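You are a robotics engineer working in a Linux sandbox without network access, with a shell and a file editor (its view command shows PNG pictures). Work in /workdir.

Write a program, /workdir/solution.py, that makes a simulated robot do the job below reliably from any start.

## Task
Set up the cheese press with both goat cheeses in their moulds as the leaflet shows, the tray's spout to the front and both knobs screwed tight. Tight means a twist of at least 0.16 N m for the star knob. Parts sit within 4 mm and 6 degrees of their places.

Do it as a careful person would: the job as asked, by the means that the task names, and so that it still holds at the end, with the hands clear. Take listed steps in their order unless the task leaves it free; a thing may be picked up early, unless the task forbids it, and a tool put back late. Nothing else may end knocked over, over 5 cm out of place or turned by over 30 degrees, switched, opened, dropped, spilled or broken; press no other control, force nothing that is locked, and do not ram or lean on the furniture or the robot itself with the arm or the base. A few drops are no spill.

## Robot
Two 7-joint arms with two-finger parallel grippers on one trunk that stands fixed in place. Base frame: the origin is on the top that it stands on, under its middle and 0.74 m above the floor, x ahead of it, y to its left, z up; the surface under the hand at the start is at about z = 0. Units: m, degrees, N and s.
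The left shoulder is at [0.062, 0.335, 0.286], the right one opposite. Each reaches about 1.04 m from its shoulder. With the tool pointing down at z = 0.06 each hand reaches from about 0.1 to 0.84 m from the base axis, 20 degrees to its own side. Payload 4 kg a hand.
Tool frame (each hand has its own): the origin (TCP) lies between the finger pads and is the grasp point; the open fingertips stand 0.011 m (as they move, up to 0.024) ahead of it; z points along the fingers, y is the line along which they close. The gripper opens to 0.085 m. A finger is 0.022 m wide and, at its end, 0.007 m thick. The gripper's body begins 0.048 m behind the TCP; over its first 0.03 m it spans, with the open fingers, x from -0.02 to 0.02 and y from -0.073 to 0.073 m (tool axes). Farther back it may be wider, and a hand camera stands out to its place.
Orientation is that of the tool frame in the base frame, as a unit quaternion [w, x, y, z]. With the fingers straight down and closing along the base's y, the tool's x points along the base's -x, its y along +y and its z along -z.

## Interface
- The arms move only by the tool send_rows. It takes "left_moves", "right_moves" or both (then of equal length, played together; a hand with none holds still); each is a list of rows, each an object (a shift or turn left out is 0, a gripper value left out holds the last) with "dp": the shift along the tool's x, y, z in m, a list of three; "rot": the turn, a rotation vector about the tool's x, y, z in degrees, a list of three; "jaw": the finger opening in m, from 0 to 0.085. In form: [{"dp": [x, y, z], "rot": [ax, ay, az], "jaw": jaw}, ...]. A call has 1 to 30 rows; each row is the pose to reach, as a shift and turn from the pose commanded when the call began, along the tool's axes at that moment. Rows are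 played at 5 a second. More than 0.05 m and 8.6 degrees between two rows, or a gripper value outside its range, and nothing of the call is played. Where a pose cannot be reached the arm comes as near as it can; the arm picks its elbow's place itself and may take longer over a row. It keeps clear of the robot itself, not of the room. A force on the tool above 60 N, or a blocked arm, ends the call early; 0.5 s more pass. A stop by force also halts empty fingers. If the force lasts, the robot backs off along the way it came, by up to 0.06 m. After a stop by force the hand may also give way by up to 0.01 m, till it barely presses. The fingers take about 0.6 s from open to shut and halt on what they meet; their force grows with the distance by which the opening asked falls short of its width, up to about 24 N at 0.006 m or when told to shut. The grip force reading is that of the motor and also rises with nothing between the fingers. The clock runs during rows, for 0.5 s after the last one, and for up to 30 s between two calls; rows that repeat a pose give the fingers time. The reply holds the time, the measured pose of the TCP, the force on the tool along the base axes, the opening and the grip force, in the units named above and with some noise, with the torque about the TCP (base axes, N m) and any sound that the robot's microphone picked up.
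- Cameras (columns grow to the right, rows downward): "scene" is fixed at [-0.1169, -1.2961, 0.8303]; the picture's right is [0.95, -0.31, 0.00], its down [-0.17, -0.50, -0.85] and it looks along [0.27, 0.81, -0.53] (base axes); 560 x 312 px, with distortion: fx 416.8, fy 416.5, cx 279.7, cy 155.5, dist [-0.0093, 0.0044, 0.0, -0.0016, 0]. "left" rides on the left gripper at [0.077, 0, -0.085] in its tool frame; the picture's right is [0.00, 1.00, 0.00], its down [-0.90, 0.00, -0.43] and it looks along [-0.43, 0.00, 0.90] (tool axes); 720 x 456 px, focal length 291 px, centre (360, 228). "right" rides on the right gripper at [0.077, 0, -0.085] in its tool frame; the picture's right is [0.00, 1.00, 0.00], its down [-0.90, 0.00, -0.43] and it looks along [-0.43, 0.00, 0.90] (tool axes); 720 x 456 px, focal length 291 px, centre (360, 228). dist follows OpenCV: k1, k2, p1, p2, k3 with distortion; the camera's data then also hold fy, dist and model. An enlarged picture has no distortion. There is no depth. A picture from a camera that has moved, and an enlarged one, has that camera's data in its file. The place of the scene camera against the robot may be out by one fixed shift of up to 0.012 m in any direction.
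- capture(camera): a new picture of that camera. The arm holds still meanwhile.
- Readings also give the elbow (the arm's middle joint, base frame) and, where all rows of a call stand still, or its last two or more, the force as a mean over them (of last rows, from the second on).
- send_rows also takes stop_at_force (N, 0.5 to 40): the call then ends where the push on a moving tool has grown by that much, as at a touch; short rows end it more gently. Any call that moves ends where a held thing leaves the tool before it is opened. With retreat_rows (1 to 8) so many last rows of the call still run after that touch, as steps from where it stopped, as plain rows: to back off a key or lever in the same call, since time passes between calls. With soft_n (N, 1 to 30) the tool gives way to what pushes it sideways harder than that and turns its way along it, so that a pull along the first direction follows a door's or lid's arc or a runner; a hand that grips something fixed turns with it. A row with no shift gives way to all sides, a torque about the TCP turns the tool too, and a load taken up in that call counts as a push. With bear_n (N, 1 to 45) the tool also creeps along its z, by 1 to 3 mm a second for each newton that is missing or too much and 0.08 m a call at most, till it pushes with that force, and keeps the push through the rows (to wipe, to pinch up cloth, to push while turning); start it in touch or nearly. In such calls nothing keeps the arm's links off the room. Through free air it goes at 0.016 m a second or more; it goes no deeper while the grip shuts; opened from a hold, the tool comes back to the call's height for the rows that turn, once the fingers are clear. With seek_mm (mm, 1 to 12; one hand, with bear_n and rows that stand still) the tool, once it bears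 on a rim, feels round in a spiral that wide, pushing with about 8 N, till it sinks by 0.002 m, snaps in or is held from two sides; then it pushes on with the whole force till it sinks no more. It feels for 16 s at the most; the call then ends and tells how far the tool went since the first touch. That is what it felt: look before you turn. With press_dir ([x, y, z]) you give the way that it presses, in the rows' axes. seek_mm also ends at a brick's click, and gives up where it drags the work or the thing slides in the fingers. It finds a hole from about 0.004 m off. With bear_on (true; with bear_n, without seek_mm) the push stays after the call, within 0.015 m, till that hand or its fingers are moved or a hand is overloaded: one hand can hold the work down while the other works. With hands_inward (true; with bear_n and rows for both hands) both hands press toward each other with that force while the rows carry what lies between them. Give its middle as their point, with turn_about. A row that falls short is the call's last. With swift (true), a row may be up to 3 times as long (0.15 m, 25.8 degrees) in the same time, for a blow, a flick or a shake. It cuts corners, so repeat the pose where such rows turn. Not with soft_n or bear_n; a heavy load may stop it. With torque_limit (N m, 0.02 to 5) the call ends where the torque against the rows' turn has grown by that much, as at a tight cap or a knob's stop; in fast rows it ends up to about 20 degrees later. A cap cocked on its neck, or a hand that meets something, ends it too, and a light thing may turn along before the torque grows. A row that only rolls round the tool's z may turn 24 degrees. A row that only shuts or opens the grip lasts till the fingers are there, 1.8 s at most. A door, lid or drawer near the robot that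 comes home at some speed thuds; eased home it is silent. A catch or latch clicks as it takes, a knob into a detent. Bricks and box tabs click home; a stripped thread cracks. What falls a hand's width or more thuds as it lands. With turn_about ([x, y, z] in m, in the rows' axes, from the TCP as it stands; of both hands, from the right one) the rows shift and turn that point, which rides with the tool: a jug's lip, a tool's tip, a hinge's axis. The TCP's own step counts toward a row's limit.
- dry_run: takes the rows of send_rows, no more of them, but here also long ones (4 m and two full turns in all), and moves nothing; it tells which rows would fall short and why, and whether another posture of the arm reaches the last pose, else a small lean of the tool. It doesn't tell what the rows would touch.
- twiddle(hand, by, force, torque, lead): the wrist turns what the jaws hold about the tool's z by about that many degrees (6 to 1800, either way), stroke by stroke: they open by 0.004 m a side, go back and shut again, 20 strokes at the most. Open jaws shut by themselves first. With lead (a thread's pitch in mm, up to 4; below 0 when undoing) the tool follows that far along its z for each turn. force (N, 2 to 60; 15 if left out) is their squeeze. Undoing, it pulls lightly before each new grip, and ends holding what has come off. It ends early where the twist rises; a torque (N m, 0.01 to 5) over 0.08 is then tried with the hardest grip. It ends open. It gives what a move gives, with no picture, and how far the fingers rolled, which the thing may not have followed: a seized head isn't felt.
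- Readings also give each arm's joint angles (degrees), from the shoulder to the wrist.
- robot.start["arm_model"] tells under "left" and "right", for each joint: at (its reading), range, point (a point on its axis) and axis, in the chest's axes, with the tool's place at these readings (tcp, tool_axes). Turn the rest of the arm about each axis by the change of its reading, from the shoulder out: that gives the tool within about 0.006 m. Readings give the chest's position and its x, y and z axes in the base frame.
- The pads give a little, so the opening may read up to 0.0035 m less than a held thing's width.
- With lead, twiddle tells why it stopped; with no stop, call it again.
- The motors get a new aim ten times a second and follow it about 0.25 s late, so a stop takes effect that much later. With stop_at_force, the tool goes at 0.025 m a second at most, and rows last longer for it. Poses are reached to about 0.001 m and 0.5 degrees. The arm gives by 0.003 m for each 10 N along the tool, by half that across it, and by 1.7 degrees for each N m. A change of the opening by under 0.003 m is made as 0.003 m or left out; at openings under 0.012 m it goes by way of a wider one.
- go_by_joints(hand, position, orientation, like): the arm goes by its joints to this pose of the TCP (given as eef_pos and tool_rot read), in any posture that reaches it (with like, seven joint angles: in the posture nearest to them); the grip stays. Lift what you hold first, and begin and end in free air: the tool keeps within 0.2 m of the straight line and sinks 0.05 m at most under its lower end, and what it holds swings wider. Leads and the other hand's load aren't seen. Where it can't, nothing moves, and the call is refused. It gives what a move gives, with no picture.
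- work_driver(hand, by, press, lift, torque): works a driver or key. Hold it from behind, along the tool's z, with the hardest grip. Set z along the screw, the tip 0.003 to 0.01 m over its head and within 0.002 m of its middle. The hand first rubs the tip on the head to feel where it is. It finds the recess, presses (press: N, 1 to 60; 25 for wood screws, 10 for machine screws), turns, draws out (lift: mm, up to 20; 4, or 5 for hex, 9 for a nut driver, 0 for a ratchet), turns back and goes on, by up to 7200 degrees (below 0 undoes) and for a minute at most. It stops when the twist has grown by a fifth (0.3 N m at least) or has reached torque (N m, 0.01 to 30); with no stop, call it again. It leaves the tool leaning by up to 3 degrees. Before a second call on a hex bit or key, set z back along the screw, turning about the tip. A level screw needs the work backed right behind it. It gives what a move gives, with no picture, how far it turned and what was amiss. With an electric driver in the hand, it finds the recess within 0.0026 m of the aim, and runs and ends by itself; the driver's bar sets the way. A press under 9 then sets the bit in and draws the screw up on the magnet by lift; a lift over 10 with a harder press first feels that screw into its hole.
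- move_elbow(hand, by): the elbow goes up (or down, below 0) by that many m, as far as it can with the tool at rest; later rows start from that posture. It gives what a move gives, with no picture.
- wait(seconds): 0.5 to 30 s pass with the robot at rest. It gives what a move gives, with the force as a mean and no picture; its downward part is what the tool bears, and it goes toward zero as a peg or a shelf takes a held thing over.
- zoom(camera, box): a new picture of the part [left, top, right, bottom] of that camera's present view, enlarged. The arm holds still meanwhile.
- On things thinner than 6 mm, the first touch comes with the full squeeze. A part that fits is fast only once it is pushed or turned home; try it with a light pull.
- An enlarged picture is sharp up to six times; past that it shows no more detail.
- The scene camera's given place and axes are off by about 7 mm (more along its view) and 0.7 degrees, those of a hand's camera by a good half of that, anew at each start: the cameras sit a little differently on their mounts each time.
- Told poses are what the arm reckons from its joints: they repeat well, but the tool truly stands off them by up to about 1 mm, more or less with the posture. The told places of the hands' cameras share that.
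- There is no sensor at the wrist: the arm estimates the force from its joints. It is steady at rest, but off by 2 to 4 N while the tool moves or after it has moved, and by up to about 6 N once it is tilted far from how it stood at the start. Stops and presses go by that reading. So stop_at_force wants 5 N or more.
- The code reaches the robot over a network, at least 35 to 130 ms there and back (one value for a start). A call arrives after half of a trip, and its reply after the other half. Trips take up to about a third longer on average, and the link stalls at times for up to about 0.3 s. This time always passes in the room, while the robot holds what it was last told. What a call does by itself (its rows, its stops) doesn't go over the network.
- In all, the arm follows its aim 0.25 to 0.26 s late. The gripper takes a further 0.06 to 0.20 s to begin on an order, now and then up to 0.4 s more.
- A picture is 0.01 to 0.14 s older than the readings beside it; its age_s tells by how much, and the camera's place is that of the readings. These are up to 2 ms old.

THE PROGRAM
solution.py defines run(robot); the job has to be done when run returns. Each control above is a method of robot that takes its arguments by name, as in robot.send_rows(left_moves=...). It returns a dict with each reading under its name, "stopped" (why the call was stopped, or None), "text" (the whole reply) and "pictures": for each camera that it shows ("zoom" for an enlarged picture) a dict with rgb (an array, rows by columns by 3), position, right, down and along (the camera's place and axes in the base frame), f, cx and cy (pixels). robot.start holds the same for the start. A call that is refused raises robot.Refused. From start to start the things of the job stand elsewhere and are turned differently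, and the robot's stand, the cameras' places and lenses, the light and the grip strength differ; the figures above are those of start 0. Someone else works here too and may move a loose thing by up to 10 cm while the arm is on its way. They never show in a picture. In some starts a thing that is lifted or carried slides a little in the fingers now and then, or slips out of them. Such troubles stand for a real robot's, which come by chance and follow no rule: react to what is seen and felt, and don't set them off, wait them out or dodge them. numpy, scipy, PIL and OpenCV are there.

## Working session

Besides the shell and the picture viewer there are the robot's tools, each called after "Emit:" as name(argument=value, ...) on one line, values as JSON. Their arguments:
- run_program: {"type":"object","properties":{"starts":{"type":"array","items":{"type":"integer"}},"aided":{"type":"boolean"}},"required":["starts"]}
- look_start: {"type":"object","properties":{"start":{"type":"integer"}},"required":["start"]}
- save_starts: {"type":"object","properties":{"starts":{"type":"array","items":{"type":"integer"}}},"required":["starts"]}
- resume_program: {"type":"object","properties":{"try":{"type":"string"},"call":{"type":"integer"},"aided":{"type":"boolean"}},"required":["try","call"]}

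Start 0 reads:
clock: 0.0
left_eef_pos: [0.5386, 0.0722, 0.355]
left_tool_rot: [0.0, -0.001, 1.0, 0.0]
left_ft_force: [0.0, 0.0, 0.0]
left_ft_torque: [0.0, 0.0, 0.0]
left_gripper_width: 0.0852
left_grasp_force: 0.2
left_joint angles: [19.3, 34.7, -20.1, 51.4, 11.3, 95.5, 145.0]
left_elbow: [0.286, 0.2572, 0.6328]
right_eef_pos: [0.4581, -0.2924, 0.3552]
right_tool_rot: [0.0, 0.0, 1.0, 0.0]
right_ft_force: [0.0, 0.0, 0.0]
right_ft_torque: [0.0, 0.0, 0.0]
right_gripper_width: 0.0852
right_grasp_force: 0.0
right_joint angles: [-42.6, 29.5, -79.1, 82.5, 28.9, 91.1, 145.8]
right_elbow: [0.2021, -0.4739, 0.6551]
chest position: [-0.0, -0.0001, 0.2859]
chest axes: [[1.0, 0.0004, 0.0], [-0.0004, 1.0, 0.0], [0.0, 0.0, 1.0]]
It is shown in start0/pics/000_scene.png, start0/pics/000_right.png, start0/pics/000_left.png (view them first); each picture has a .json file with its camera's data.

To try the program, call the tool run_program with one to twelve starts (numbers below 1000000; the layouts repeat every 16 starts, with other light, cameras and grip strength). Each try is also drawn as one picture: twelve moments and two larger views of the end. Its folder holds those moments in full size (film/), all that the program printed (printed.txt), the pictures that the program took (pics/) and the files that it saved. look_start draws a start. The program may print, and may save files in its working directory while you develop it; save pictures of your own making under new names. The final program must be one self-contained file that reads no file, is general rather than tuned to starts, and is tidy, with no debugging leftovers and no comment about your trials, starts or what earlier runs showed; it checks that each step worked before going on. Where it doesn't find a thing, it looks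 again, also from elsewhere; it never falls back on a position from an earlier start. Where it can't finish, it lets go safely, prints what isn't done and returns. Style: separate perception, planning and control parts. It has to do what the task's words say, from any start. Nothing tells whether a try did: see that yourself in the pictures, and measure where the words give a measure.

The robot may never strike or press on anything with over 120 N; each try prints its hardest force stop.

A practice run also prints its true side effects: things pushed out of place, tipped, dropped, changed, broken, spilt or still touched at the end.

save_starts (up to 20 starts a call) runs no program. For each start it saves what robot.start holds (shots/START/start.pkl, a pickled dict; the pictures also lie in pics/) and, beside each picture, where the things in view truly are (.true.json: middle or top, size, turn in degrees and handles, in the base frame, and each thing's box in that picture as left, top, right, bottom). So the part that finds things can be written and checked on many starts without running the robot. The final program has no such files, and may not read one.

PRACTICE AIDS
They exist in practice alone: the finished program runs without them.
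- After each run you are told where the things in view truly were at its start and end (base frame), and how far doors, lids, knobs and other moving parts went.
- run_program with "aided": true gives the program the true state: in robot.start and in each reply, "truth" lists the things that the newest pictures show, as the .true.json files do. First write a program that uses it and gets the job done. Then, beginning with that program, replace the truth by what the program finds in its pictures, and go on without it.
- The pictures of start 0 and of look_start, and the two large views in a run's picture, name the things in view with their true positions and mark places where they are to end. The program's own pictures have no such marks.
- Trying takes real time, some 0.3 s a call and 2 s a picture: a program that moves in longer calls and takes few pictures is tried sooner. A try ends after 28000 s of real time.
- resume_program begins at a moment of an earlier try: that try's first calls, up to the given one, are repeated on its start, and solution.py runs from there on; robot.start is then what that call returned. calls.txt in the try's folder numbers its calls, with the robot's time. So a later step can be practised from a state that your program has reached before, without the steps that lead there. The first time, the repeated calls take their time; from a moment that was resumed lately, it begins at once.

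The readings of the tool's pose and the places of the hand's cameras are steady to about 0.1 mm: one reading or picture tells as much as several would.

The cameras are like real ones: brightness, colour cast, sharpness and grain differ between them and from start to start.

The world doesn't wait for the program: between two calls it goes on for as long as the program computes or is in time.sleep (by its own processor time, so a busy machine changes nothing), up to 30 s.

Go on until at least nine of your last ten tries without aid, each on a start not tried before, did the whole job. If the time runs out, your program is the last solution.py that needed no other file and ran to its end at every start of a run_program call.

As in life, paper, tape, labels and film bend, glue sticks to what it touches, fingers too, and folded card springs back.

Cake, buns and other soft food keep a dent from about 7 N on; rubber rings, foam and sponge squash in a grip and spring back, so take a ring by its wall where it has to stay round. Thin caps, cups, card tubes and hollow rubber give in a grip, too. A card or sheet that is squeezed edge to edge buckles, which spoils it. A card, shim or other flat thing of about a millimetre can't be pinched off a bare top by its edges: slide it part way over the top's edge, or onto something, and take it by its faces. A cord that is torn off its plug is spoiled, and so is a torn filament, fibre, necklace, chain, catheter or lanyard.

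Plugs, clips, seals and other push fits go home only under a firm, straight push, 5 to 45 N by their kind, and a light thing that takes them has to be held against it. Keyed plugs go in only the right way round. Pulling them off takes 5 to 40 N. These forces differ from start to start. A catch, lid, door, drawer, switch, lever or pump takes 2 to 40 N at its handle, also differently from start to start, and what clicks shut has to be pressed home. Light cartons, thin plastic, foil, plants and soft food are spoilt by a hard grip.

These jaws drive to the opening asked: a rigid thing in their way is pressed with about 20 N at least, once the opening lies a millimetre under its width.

```bash
cd /workdir; ls -laR . | head -50; cat start0/pics/*.json; nproc; free -g; python3 -c "import numpy, scipy, cv2, PIL; print(numpy.__version__, scipy.__version__, cv2.__version__, PIL.__version__)"; pip list 2>/dev/null
```

```text
.:
total 16
drwxr-xr-x  4 agent agent 4096 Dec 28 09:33 .
drwxr-xr-x 22 root  root  4096 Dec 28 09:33 ..
drwxr-xr-x  2 agent agent 4096 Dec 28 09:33 pics
drwxr-xr-x  3 agent agent 4096 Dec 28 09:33 start0

./pics:
total 8
drwxr-xr-x 2 agent agent 4096 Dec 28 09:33 .
drwxr-xr-x 4 agent agent 4096 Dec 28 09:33 ..

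./start0:
total 12
drwxr-xr-x 3 agent agent 4096 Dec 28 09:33 .
drwxr-xr-x 4 agent agent 4096 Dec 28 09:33 ..
drwxr-xr-x 2 agent agent 4096 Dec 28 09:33 pics

./start0/pics:
total 1120
drwxr-xr-x 2 agent agent   4096 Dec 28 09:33 .
drwxr-xr-x 3 agent agent   4096 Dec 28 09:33 ..
-rw-r--r-- 1 agent agent    194 Jan  1  1970 000_left.json
-rw-r--r-- 1 agent agent 409708 Jan  1  1970 000_left.png
-rw-r--r-- 1 agent agent    197 Jan  1  1970 000_right.json
-rw-r--r-- 1 agent agent 436836 Jan  1  1970 000_right.png
-rw-r--r-- 1 agent agent    276 Jan  1  1970 000_scene.json
-rw-r--r-- 1 agent agent 271102 Jan  1  1970 000_scene.png
{"position": [0.4606, 0.0726, 0.4398], "right": [-0.0007, 1.0, -0.0015], "down": [0.902, 0.0013, 0.4318], "along": [0.4319, -0.001, -0.902], "f": 290.8, "cx": 360.0, "cy": 228.0, "age_s": 0.083}{"position": [0.3798, -0.292, 0.4402], "right": [0.0008, 1.0, -0.0014], "down": [0.9018, -0.0001, 0.4323], "along": [0.4323, -0.0015, -0.9018], "f": 290.8, "cx": 360.0, "cy": 228.0, "age_s": 0.075}{"position": [-0.1169, -1.2961, 0.8303], "right": [0.9493, -0.3145, 0.0], "down": [-0.1656, -0.4998, -0.8502], "along": [0.2674, 0.8071, -0.5265], "f": 416.8, "cx": 279.7, "cy": 155.5, "fy": 416.5, "dist": [-0.0093, 0.0044, 0.0, -0.0016, 0], "model": "radial", "age_s": 0.107}2
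               total        used        free      shared  buff/cache   available
Mem:               3           0           3           0           0           3
Swap:              0           0           0
2.3.5 1.16.1 4.12.0 12.3.0
```

View /workdir/start0/pics/000_scene.png

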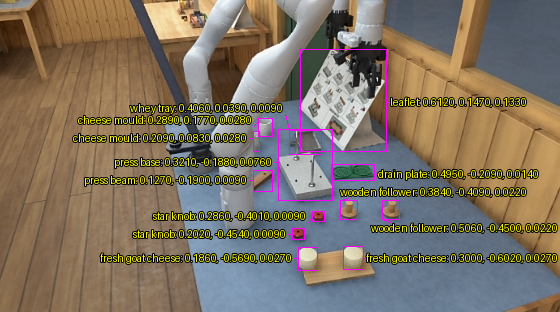

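View /workdir/start0/pics/000_right.png

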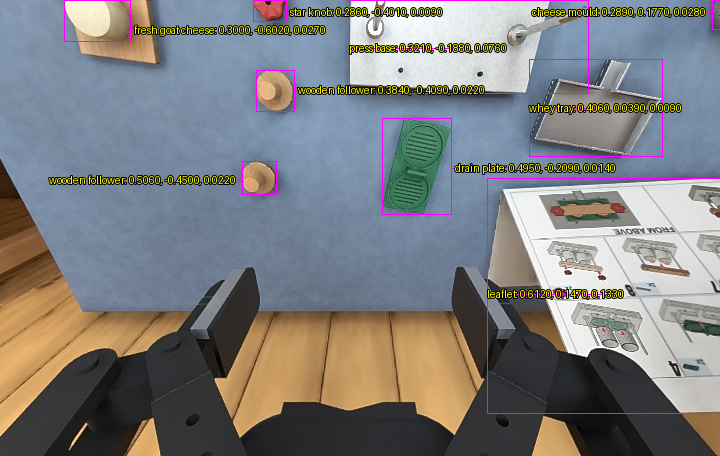

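View /workdir/start0/pics/000_left.png

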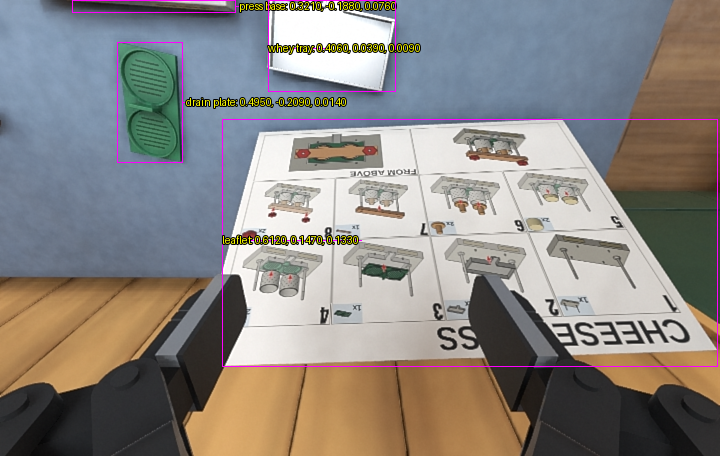

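Emit:
save_starts(starts=[0,1,2,3,4,5,6,7,8,9,10,11,12,13,14,15])

```text
shots/0: start.pkl, pics/000_scene.true.json, pics/000_right.true.json, pics/000_left.true.json
shots/1: start.pkl, pics/000_scene.true.json, pics/000_right.true.json, pics/000_left.true.json
shots/2: start.pkl, pics/000_scene.true.json, pics/000_right.true.json, pics/000_left.true.json
shots/3: start.pkl, pics/000_scene.true.json, pics/000_right.true.json, pics/000_left.true.json
shots/4: start.pkl, pics/000_scene.true.json, pics/000_right.true.json, pics/000_left.true.json
shots/5: start.pkl, pics/000_scene.true.json, pics/000_right.true.json, pics/000_left.true.json
shots/6: start.pkl, pics/000_scene.true.json, pics/000_right.true.json, pics/000_left.true.json
shots/7: start.pkl, pics/000_scene.true.json, pics/000_right.true.json, pics/000_left.true.json
shots/8: start.pkl, pics/000_scene.true.json, pics/000_right.true.json, pics/000_left.true.json
shots/9: start.pkl, pics/000_scene.true.json, pics/000_right.true.json, pics/000_left.true.json
shots/10: start.pkl, pics/000_scene.true.json, pics/000_right.true.json, pics/000_left.true.json
shots/11: start.pkl, pics/000_scene.true.json, pics/000_right.true.json, pics/000_left.true.json
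shots/12: start.pkl, pics/000_scene.true.json, pics/000_right.true.json, pics/000_left.true.json
shots/13: start.pkl, pics/000_scene.true.json, pics/000_right.true.json, pics/000_left.true.json
shots/14: start.pkl, pics/000_scene.true.json, pics/000_right.true.json, pics/000_left.true.json
shots/15: start.pkl, pics/000_scene.true.json, pics/000_right.true.json, pics/000_left.true.json
```

```bash
cd /workdir; cat > solution.py <<'EOF'
import numpy as np
def run(robot):
    print({k:(v if k not in('pictures',) else None) for k,v in robot.start.items()})
    for box in ([240,115,480,267],[430,110,700,281],[220,200,480,365],[420,200,700,377],[280,122,400,182],[430,115,550,180]):
        r=robot.zoom(camera='left',box=box)
        print(r['text'])
        print({k:(v if k!='rgb' else v.shape) for k,v in r['pictures']['zoom'].items()})
    for box in ([230,100,420,220],[250,190,420,300],[290,40,400,160]):
        r=robot.zoom(camera='scene',box=box)
        print({k:(v if k!='rgb' else v.shape) for k,v in r['pictures']['zoom'].items()})
EOF
```

```text
(no output)
```

Emit:
run_program(starts=[0], aided=true)

```text
start 0: the program ran to its end; ended at 1 s after 9 calls; force stops 0; side effects: none; picture: runs/002_start0/film.png
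truly, at the start (base frame, m): press base middle [0.321, -0.188, 0.076], turned 87.0 degrees; whey tray middle [0.406, 0.039, 0.009], turned -100.0 degrees; drain plate middle [0.495, -0.209, 0.014], turned -12.0 degrees; cheese mould middle [0.209, 0.083, 0.028], turned 110.0 degrees; fresh goat cheese middle [0.186, -0.569, 0.027], turned -97.0 degrees; wooden follower middle [0.384, -0.409, 0.022], turned 27.0 degrees; cheese mould middle [0.289, 0.177, 0.028], turned -61.0 degrees; fresh goat cheese middle [0.3, -0.602, 0.027], turned -97.0 degrees; wooden follower middle [0.506, -0.45, 0.022], turned 32.0 degrees; press beam middle [0.127, -0.19, 0.009], turned -144.0 degrees; star knob middle [0.286, -0.401, 0.009], turned 161.0 degrees; star knob middle [0.202, -0.454, 0.009], turned -115.0 degrees; leaflet middle [0.612, 0.147, 0.133], turned -87.0 degrees
truly, at the end (base frame, m): press base middle [0.321, -0.188, 0.076], turned 87.0 degrees; whey tray middle [0.406, 0.039, 0.009], turned -100.0 degrees; drain plate middle [0.495, -0.209, 0.014], turned -12.0 degrees; cheese mould middle [0.209, 0.083, 0.028], turned 110.0 degrees; fresh goat cheese middle [0.186, -0.569, 0.027], turned -97.0 degrees; wooden follower middle [0.384, -0.409, 0.022], turned 27.0 degrees; cheese mould middle [0.289, 0.177, 0.028], turned -61.0 degrees; fresh goat cheese middle [0.3, -0.602, 0.027], turned -97.0 degrees; wooden follower middle [0.506, -0.45, 0.022], turned 32.0 degrees; press beam middle [0.127, -0.19, 0.009], turned -144.0 degrees; star knob middle [0.286, -0.401, 0.009], turned 161.0 degrees; star knob middle [0.202, -0.454, 0.009], turned -115.0 degrees; leaflet middle [0.612, 0.147, 0.133], turned -87.0 degrees
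right': array([-7.0e-04,  1.0e+00, -1.7e-03]), 'down': array([0.9019, 0.0013, 0.432 ]), 'along': array([ 0.4321, -0.0012, -0.9019]), 'f': 872.3, 'cx': 360.0, 'cy': 339.0, 'age_s': 0.086, 'rgb': (456, 720, 3)}
2.67 times; it has an f, cx and cy of its own
{'position': array([0.4607, 0.0725, 0.4397]), 'right': array([-7.0e-04,  1.0e+00, -1.6e-03]), 'down': array([0.9019, 0.0013, 0.4319]), 'along': array([ 0.432 , -0.0012, -0.9019]), 'f': 775.3, 'cx': -186.7, 'cy': 314.7, 'age_s': 0.076, 'rgb': (456, 720, 3)}
2.76 times; it has an f, cx and cy of its own
{'position': array([0.4607, 0.0725, 0.4397]), 'right': array([-7.0e-04,  1.0e+00, -1.6e-03]), 'down': array([0.902 , 0.0012, 0.4319]), 'along': array([ 0.432 , -0.0011, -0.902 ]), 'f': 803.5, 'cx': 387.6, 'cy': 77.4, 'age_s': 0.1, 'rgb': (456, 720, 3)}
2.57 times; it has an f, cx and cy of its own
{'position': array([0.4607, 0.0725, 0.4397]), 'right': array([-6.0e-04,  1.0e+00, -1.5e-03]), 'down': array([0.902 , 0.0011, 0.4318]), 'along': array([ 0.4319, -0.0011, -0.902 ]), 'f': 747.6, 'cx': -154.3, 'cy': 72.4, 'age_s': 0.077, 'rgb': (456, 720, 3)}
6.00 times; it has an f, cx and cy of its own
{'position': array([0.4607, 0.0725, 0.4397]), 'right': array([-5.0e-04,  1.0e+00, -1.5e-03]), 'down': array([0.902 , 0.0011, 0.4317]), 'along': array([ 0.4318, -0.0011, -0.902 ]), 'f': 1744.5, 'cx': 480.0, 'cy': 684.0, 'age_s': 0.087, 'rgb': (456, 720, 3)}
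6.00 times; it has an f, cx and cy of its own
{'position': array([0.4607, 0.0725, 0.4397]), 'right': array([-4.0e-04,  1.0e+00, -1.5e-03]), 'down': array([0.902 , 0.001 , 0.4317]), 'along': array([ 0.4318, -0.0012, -0.902 ]), 'f': 1744.5, 'cx': -420.0, 'cy': 711.0, 'age_s': 0.077, 'rgb': (456, 720, 3)}
{'position': array([-0.1169, -1.2961,  0.8303]), 'right': array([ 0.9493, -0.3145,  0.    ]), 'down': array([-0.1656, -0.4998, -0.8502]), 'along': array([ 0.2674,  0.8071, -0.5265]), 'f': 1079.8, 'cx': 161.9, 'cy': 144.1, 'age_s': 0.079, 'rgb': (312, 560, 3)}
{'position': array([-0.1169, -1.2961,  0.8303]), 'right': array([ 0.9493, -0.3145,  0.    ]), 'down': array([-0.1656, -0.4998, -0.8502]), 'along': array([ 0.2674,  0.8071, -0.5265]), 'f': 1175.9, 'cx': 123.0, 'cy': -97.5, 'age_s': 0.092, 'rgb': (312, 560, 3)}
{'position': array([-0.1169, -1.2961,  0.8303]), 'right': array([ 0.9493, -0.3145,  0.    ]), 'down': array([-0.1656, -0.4998, -0.8502]), 'along': array([ 0.2674,  0.8071, -0.5265]), 'f': 1079.1, 'cx': 110.3, 'cy': 299.9, 'age_s': 0.082, 'rgb': (312, 560, 3)}
```

```bash
cd /workdir; ls -R runs; cat runs/002_start0/printed.txt | head -c 9000; echo; cat shots/0/pics/000_scene.true.json; cat runs/002_start0/calls.txt
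```

```text
runs:
002_start0

runs/002_start0:
calls.txt
film
film.png
pics
printed.txt
solution.py

runs/002_start0/film:
00_0s.png
01_0s.png
02_0s.png
03_0s.png
04_0s.png
05_0s.png
06_1s.png
07_1s.png
08_1s.png
09_1s.png
10_1s.png
11_1s.png

runs/002_start0/pics:
000_left.json
000_left.png
000_right.json
000_right.png
000_scene.json
000_scene.png
001_zoom.json
001_zoom.png
002_zoom.json
002_zoom.png
003_zoom.json
003_zoom.png
004_zoom.json
004_zoom.png
005_zoom.json
005_zoom.png
006_zoom.json
006_zoom.png
007_zoom.json
007_zoom.png
008_zoom.json
008_zoom.png
009_zoom.json
009_zoom.png
{'stopped': None, 'text': 'clock: 0.0\nleft_eef_pos: [0.5386, 0.0722, 0.355]\nleft_tool_rot: [0.0, -0.001, 1.0, 0.0]\nleft_ft_force: [0.0, 0.0, 0.0]\nleft_ft_torque: [0.0, 0.0, 0.0]\nleft_gripper_width: 0.0852\nleft_grasp_force: 0.2\nleft_joint angles: [19.3, 34.7, -20.1, 51.4, 11.3, 95.5, 145.0]\nleft_elbow: [0.286, 0.2572, 0.6328]\nright_eef_pos: [0.4581, -0.2924, 0.3552]\nright_tool_rot: [0.0, 0.0, 1.0, 0.0]\nright_ft_force: [0.0, 0.0, 0.0]\nright_ft_torque: [0.0, 0.0, 0.0]\nright_gripper_width: 0.0852\nright_grasp_force: 0.0\nright_joint angles: [-42.6, 29.5, -79.1, 82.5, 28.9, 91.1, 145.8]\nright_elbow: [0.2021, -0.4739, 0.6551]\nchest position: [-0.0, -0.0001, 0.2859]\nchest axes: [[1.0, 0.0004, 0.0], [-0.0004, 1.0, 0.0], [0.0, 0.0, 1.0]]', 'clock': 0.0, 'left_eef_pos': [0.5386, 0.0722, 0.355], 'left_tool_rot': [0.0, -0.001, 1.0, 0.0], 'left_ft_force': [0.0, 0.0, 0.0], 'left_ft_torque': [0.0, 0.0, 0.0], 'left_gripper_width': 0.0852, 'left_grasp_force': 0.2, 'left_joint angles': [19.3, 34.7, -20.1, 51.4, 11.3, 95.5, 145.0], 'left_elbow': [0.286, 0.2572, 0.6328], 'right_eef_pos': [0.4581, -0.2924, 0.3552], 'right_tool_rot': [0.0, 0.0, 1.0, 0.0], 'right_ft_force': [0.0, 0.0, 0.0], 'right_ft_torque':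 [0.0, 0.0, 0.0], 'right_gripper_width': 0.0852, 'right_grasp_force': 0.0, 'right_joint angles': [-42.6, 29.5, -79.1, 82.5, 28.9, 91.1, 145.8], 'right_elbow': [0.2021, -0.4739, 0.6551], 'chest position': [-0.0, -0.0001, 0.2859], 'chest axes': [[1.0, 0.0004, 0.0], [-0.0004, 1.0, 0.0], [0.0, 0.0, 1.0]], 'truth': [{'name': 'press base', 'centre': [0.321, -0.188, 0.076], 'size': [0.23, 0.124, 0.151], 'yaw': 87.0, 'tilt': 0, 'foot_top_z': [0.0, 0.151]}, {'name': 'whey tray', 'centre': [0.406, 0.039, 0.009], 'size': [0.146, 0.111, 0.017], 'yaw': -100.0, 'tilt': 0, 'foot_top_z': [0.0, 0.017]}, {'name': 'drain plate', 'centre': [0.495, -0.209, 0.014], 'size': [0.138, 0.07, 0.028], 'yaw': -12.0, 'tilt': 0, 'foot_top_z': [0.0, 0.028]}, {'name': 'cheese mould', 'centre': [0.209, 0.083, 0.028], 'size': [0.058, 0.058, 0.056], 'yaw': 110.0, 'tilt': 0, 'foot_top_z': [0.0, 0.056]}, {'name': 'fresh goat cheese', 'centre': [0.186, -0.569, 0.027], 'size': [0.05, 0.05, 0.034], 'yaw': -97.0, 'tilt': 0, 'foot_top_z': [0.01, 0.044]}, {'name': 'wooden follower', 'centre': [0.384, -0.409, 0.022], 'size': [0.05, 0.05, 0.044], 'yaw': 27.0, 'tilt': 0, 'foot_top_z': [0.0, 0.044]}, {'name': 'cheese mould', 'centre': [0.289, 0.177, 0.028], 'size': [0.058, 0.058, 0.056], 'yaw': -61.0, 'tilt': 0, 'foot_top_z': [0.0, 0.056]}, {'name': 'fresh goat cheese', 'centre': [0.3, -0.602, 0.027], 'size': [0.05, 0.05, 0.034], 'yaw': -97.0, 'tilt': 0, 'foot_top_z': [0.01, 0.044]}, {'name': 'wooden follower', 'centre': [0.506, -0.45, 0.022], 'size': [0.05, 0.05, 0.044], 'yaw': 32.0, 'tilt': 0, 'foot_top_z': [0.0, 0.044]}, {'name': 'press beam', 'centre': [0.127, -0.19, 0.009], 'size': [0.21, 0.034, 0.018], 'yaw': -144.0, 'tilt': 0, 'foot_top_z': [0.0, 0.018]}, {'name': 'star knob', 'centre': [0.286, -0.401, 0.009], 'size':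 [0.037, 0.037, 0.018], 'yaw': 161.0, 'tilt': 0, 'foot_top_z': [0.0, 0.018]}, {'name': 'star knob', 'centre': [0.202, -0.454, 0.009], 'size': [0.037, 0.037, 0.018], 'yaw': -115.0, 'tilt': 0, 'foot_top_z': [0.0, 0.018]}, {'name': 'leaflet', 'centre': [0.612, 0.147, 0.133], 'size': [0.42, 0.193, 0.265], 'yaw': -87.0, 'tilt': 0, 'foot_top_z': [0.0, 0.265]}], 'pictures': None, 'arm_model': {'left': {'at': [19.33, 34.66, -20.06, 51.39, 11.32, 95.49, 145.0], 'range': [[-175.0, 175.0], [-126.0, 126.0], [-175.0, 175.0], [2.0, 145.0], [-175.0, 175.0], [-117.0, 117.0], [-175.0, 175.0]], 'point': [[0.06, 0.33, -0.1283], [0.0618, 0.3351, 0.0], [0.1768, 0.3015, 0.1731], [0.286, 0.2568, 0.3474], [0.4524, 0.1329, 0.3686], [0.5387, 0.0723, 0.3787], [0.5386, 0.0722, 0.2113]], 'axis': [[0.0, 0.0, -1.0], [0.3311, 0.9436, 0.0], [0.5367, -0.1883, 0.8225], [0.5772, 0.7929, -0.1951], [0.8158, -0.5703, 0.0958], [0.5729, 0.8196, 0.0002], [0.0002, 0.0001, -1.0]], 'slides': [False, False, False, False, False, False, False], 'tcp': [0.5387, 0.0722, 0.0692], 'tool_axes': [[-1.0, -0.0007, -0.0002], [-0.0007, 1.0, 0.0001], [0.0002, 0.0001, -1.0]]}, 'right': {'at': [-42.6, 29.5, -79.06, 82.53, 28.95, 91.14, 145.75], 'range': [[-175.0, 175.0], [-126.0, 126.0], [-175.0, 175.0], [2.0, 145.0], [-175.0, 175.0], [-117.0, 117.0], [-175.0, 175.0]], 'point': [[0.06, -0.33, -0.1283], [0.0564, -0.334, 0.0], [0.1283, -0.4088, 0.1831], [0.2014, -0.4743, 0.3693], [0.3705, -0.3525, 0.3767], [0.4579, -0.2928, 0.3789], [0.458, -0.2927, 0.2114]], 'axis': [[0.0, 0.0, 1.0], [0.6769, 0.736, 0.0], [-0.3624, 0.3333, -0.8704], [-0.5005, 0.7182, 0.4835], [-0.8267, -0.5623, -0.0205], [-0.5624, 0.8268, -0.0005], [-0.0008, 0.0001, 1.0]], 'slides': [False, False, False, False, False, False, False], 'tcp': [0.4581, -0.2927, 0.0694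], 'tool_axes': [[-1.0, 0.0004, -0.0008], [0.0004, 1.0, -0.0001], [0.0008, -0.0001, -1.0]]}}}
3.00 times; it has an f, cx and cy of its own
{'position': array([0.4607, 0.0725, 0.4397]), 'right': array([-7.0e-04,  1.0e+00, -1.7e-03]), 'down': array([0.9019, 0.0013, 0.432 ]), 'along': array([ 0.4321, -0.0012, -0.9019]), 'f': 872.3, 'cx': 360.0, 'cy': 339.0, 'age_s': 0.086, 'rgb': (456, 720, 3)}
2.67 times; it has an f, cx and cy of its own
{'position': array([0.4607, 0.0725, 0.4397]), 'right': array([-7.0e-04,  1.0e+00, -1.6e-03]), 'down': array([0.9019, 0.0013, 0.4319]), 'along': array([ 0.432 , -0.0012, -0.9019]), 'f': 775.3, 'cx': -186.7, 'cy': 314.7, 'age_s': 0.076, 'rgb': (456, 720, 3)}
2.76 times; it has an f, cx and cy of its own
{'position': array([0.4607, 0.0725, 0.4397]), 'right': array([-7.0e-04,  1.0e+00, -1.6e-03]), 'down': array([0.902 , 0.0012, 0.4319]), 'along': array([ 0.432 , -0.0011, -0.902 ]), 'f': 803.5, 'cx': 387.6, 'cy': 77.4, 'age_s': 0.1, 'rgb': (456, 720, 3)}
2.57 times; it has an f, cx and cy of its own
{'position': array([0.4607, 0.0725, 0.4397]), 'right': array([-6.0e-04,  1.0e+00, -1.5e-03]), 'down': array([0.902 , 0.0011, 0.4318]), 'along': array([ 0.4319, -0.0011, -0.902 ]), 'f': 747.6, 'cx': -154.3, 'cy': 72.4, 'age_s': 0.077, 'rgb': (456, 720, 3)}
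6.00 times; it has an f, cx and cy of its own
{'position': array([0.4607, 0.0725, 0.4397]), 'right': array([-5.0e-04,  1.0e+00, -1.5e-03]), 'down': array([0.902 , 0.0011, 0.4317]), 'along': array([ 0.4318, -0.0011, -0.902 ]), 'f': 1744.5, 'cx': 480.0, 'cy': 684.0, 'age_s': 0.087, 'rgb': (456, 720, 3)}
6.00 times; it has an f, cx and cy of its own
{'position': array([0.4607, 0.0725, 0.4397]), 'right': array([-4.0e-04,  1.0e+00, -1.5e-03]), 'down': array([0.902 , 0.001 , 0.4317]), 'along': array([ 0.4318, -0.0012, -0.902 ]), 'f': 1744.5, 'cx': -420.0, 'cy': 711.0, 'age_s': 0.077, 'rgb': (456, 720, 3)}
{'position': array([-0.1169, -1.2961,  0.8303]), 'right': array([ 0.9493, -0.3145,  0.    ]), 'down': array([-0.1656, -0.4998, -0.8502]), 'along': array([ 0.2674,  0.8071, -0.5265]), 'f': 1079.8, 'cx': 161.9, 'cy': 144.1, 'age_s': 0.079, 'rgb': (312, 560, 3)}
{'position': array([-0.1169, -1.2961,  0.8303]), 'right': array([ 0.9493, -0.3145,  0.    ]), 'down': array([-0.1656, -0.4998, -0.8502]), 'along': array([ 0.2674,  0.8071, -0.5265]), 'f': 1175.9, 'cx': 123.0, 'cy': -97.5, 'age_s': 0.092, 'rgb': (312, 560, 3)}
{'position': array([-0.1169, -1.2961,  0.8303]), 'right': array([ 0.9493, -0.3145,  0.    ]), 'down': array([-0.1656, -0.4998, -0.8502]), 'along': array([ 0.2674,  0.8071, -0.5265]), 'f': 1079.1, 'cx': 110.3, 'cy': 299.9, 'age_s': 0.082, 'rgb': (312, 560, 3)}

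{"time_s": 0.0, "things": [{"name": "press base", "centre": [0.321, -0.188, 0.076], "size": [0.23, 0.124, 0.151], "yaw": 87.0, "tilt": 0, "foot_top_z": [0.0, 0.151], "box": [278, 129, 332, 200]}, {"name": "whey tray", "centre": [0.406, 0.039, 0.009], "size": [0.146, 0.111, 0.017], "yaw": -100.0, "tilt": 0, "foot_top_z": [0.0, 0.017], "box": [289, 130, 321, 154]}, {"name": "drain plate", "centre": [0.495, -0.209, 0.014], "size": [0.138, 0.07, 0.028], "yaw": -12.0, "tilt": 0, "foot_top_z": [0.0, 0.028], "box": [331, 164, 374, 180]}, {"name": "cheese mould", "centre": [0.209, 0.083, 0.028], "size": [0.058, 0.058, 0.056], "yaw": 110.0, "tilt": 0, "foot_top_z": [0.0, 0.056], "box": [253, 131, 259, 151]}, {"name": "fresh goat cheese", "centre": [0.186, -0.569, 0.027], "size": [0.05, 0.05, 0.034], "yaw": -97.0, "tilt": 0, "foot_top_z": [0.01, 0.044], "box": [298, 247, 317, 270]}, {"name": "wooden follower", "centre": [0.384, -0.409, 0.022], "size": [0.05, 0.05, 0.044], "yaw": 27.0, "tilt": 0, "foot_top_z": [0.0, 0.044], "box": [340, 200, 357, 219]}, {"name": "cheese mould", "centre": [0.289, 0.177, 0.028], "size": [0.058, 0.058, 0.056], "yaw": -61.0, "tilt": 0, "foot_top_z": [0.0, 0.056], "box": [258, 118, 272, 136]}, {"name": "fresh goat cheese", "centre": [0.3, -0.602, 0.027], "size": [0.05, 0.05, 0.034], "yaw": -97.0, "tilt": 0, "foot_top_z": [0.01, 0.044], "box": [343, 246, 363, 269]}, {"name": "wooden follower", "centre": [0.506, -0.45, 0.022], "size": [0.05, 0.05, 0.044], "yaw": 32.0, "tilt": 0, "foot_top_z": [0.0, 0.044], "box": [382, 200, 399, 219]}, {"name": "press beam", "centre": [0.127, -0.19, 0.009], "size": [0.21, 0.034, 0.018], "yaw": -144.0, "tilt": 0, "foot_top_z": [0.0, 0.018], "box": [253, 170, 272, 191]}, {"name": "star knob", "centre": [0.286, -0.401, 0.009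], "size": [0.037, 0.037, 0.018], "yaw": 161.0, "tilt": 0, "foot_top_z": [0.0, 0.018], "box": [312, 211, 324, 221]}, {"name": "star knob", "centre": [0.202, -0.454, 0.009], "size": [0.037, 0.037, 0.018], "yaw": -115.0, "tilt": 0, "foot_top_z": [0.0, 0.018], "box": [292, 228, 304, 239]}, {"name": "leaflet", "centre": [0.612, 0.147, 0.133], "size": [0.42, 0.193, 0.265], "yaw": -87.0, "tilt": 0, "foot_top_z": [0.0, 0.265], "box": [300, 49, 386, 151]}]}1 0.1 s zoom
2 0.2 s zoom
3 0.2 s zoom
4 0.4 s zoom
5 0.5 s zoom
6 0.6 s zoom
7 0.7 s zoom
8 0.8 s zoom
9 0.8 s zoom
```

```bash
cd /workdir; mkdir -p dev; cat > dev/mont.py <<'EOF'
import sys, cv2, numpy as np
def mont(files, out, cols=2, rot=False, scale=1.0, label=False):
    ims=[cv2.imread(f) if isinstance(f,str) else f for f in files]
    if rot: ims=[cv2.rotate(i,cv2.ROTATE_180) for i in ims]
    if scale!=1: ims=[cv2.resize(i,None,fx=scale,fy=scale,interpolation=cv2.INTER_AREA if scale<1 else cv2.INTER_CUBIC) for i in ims]
    h=max(i.shape[0] for i in ims); w=max(i.shape[1] for i in ims)
    rows=(len(ims)+cols-1)//cols
    o=np.zeros((rows*h,cols*w,3),np.uint8)
    for k,i in enumerate(ims):
        o[k//cols*h:k//cols*h+i.shape[0],k%cols*w:k%cols*w+i.shape[1]]=i
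        if label and isinstance(files[k],str): cv2.putText(o,'/'.join(files[k].split('/')[-3::2]),(k%cols*w+4,k//cols*h+14),0,0.45,(0,255,255),1)
    cv2.imwrite(out,o)
if __name__=='__main__':
    import argparse
    p=argparse.ArgumentParser(); p.add_argument('out'); p.add_argument('files',nargs='+'); p.add_argument('-c',type=int,default=2); p.add_argument('-r',action='store_true'); p.add_argument('-s',type=float,default=1); p.add_argument('-l',action='store_true')
    a=p.parse_args(); mont(a.files,a.out,a.c,a.r,a.s,a.l)
EOF
python3 dev/mont.py dev/a.png runs/002_start0/pics/00{4,3,2,1,6,5}_zoom.png -r
python3 dev/mont.py dev/b.png shots/{0..15}/pics/000_scene.png -c 4 -s 0.85 -l; ls shots/0/pics
```

```text
000_left.json
000_left.png
000_left.true.json
000_right.json
000_right.png
000_right.true.json
000_scene.json
000_scene.png
000_scene.true.json
```

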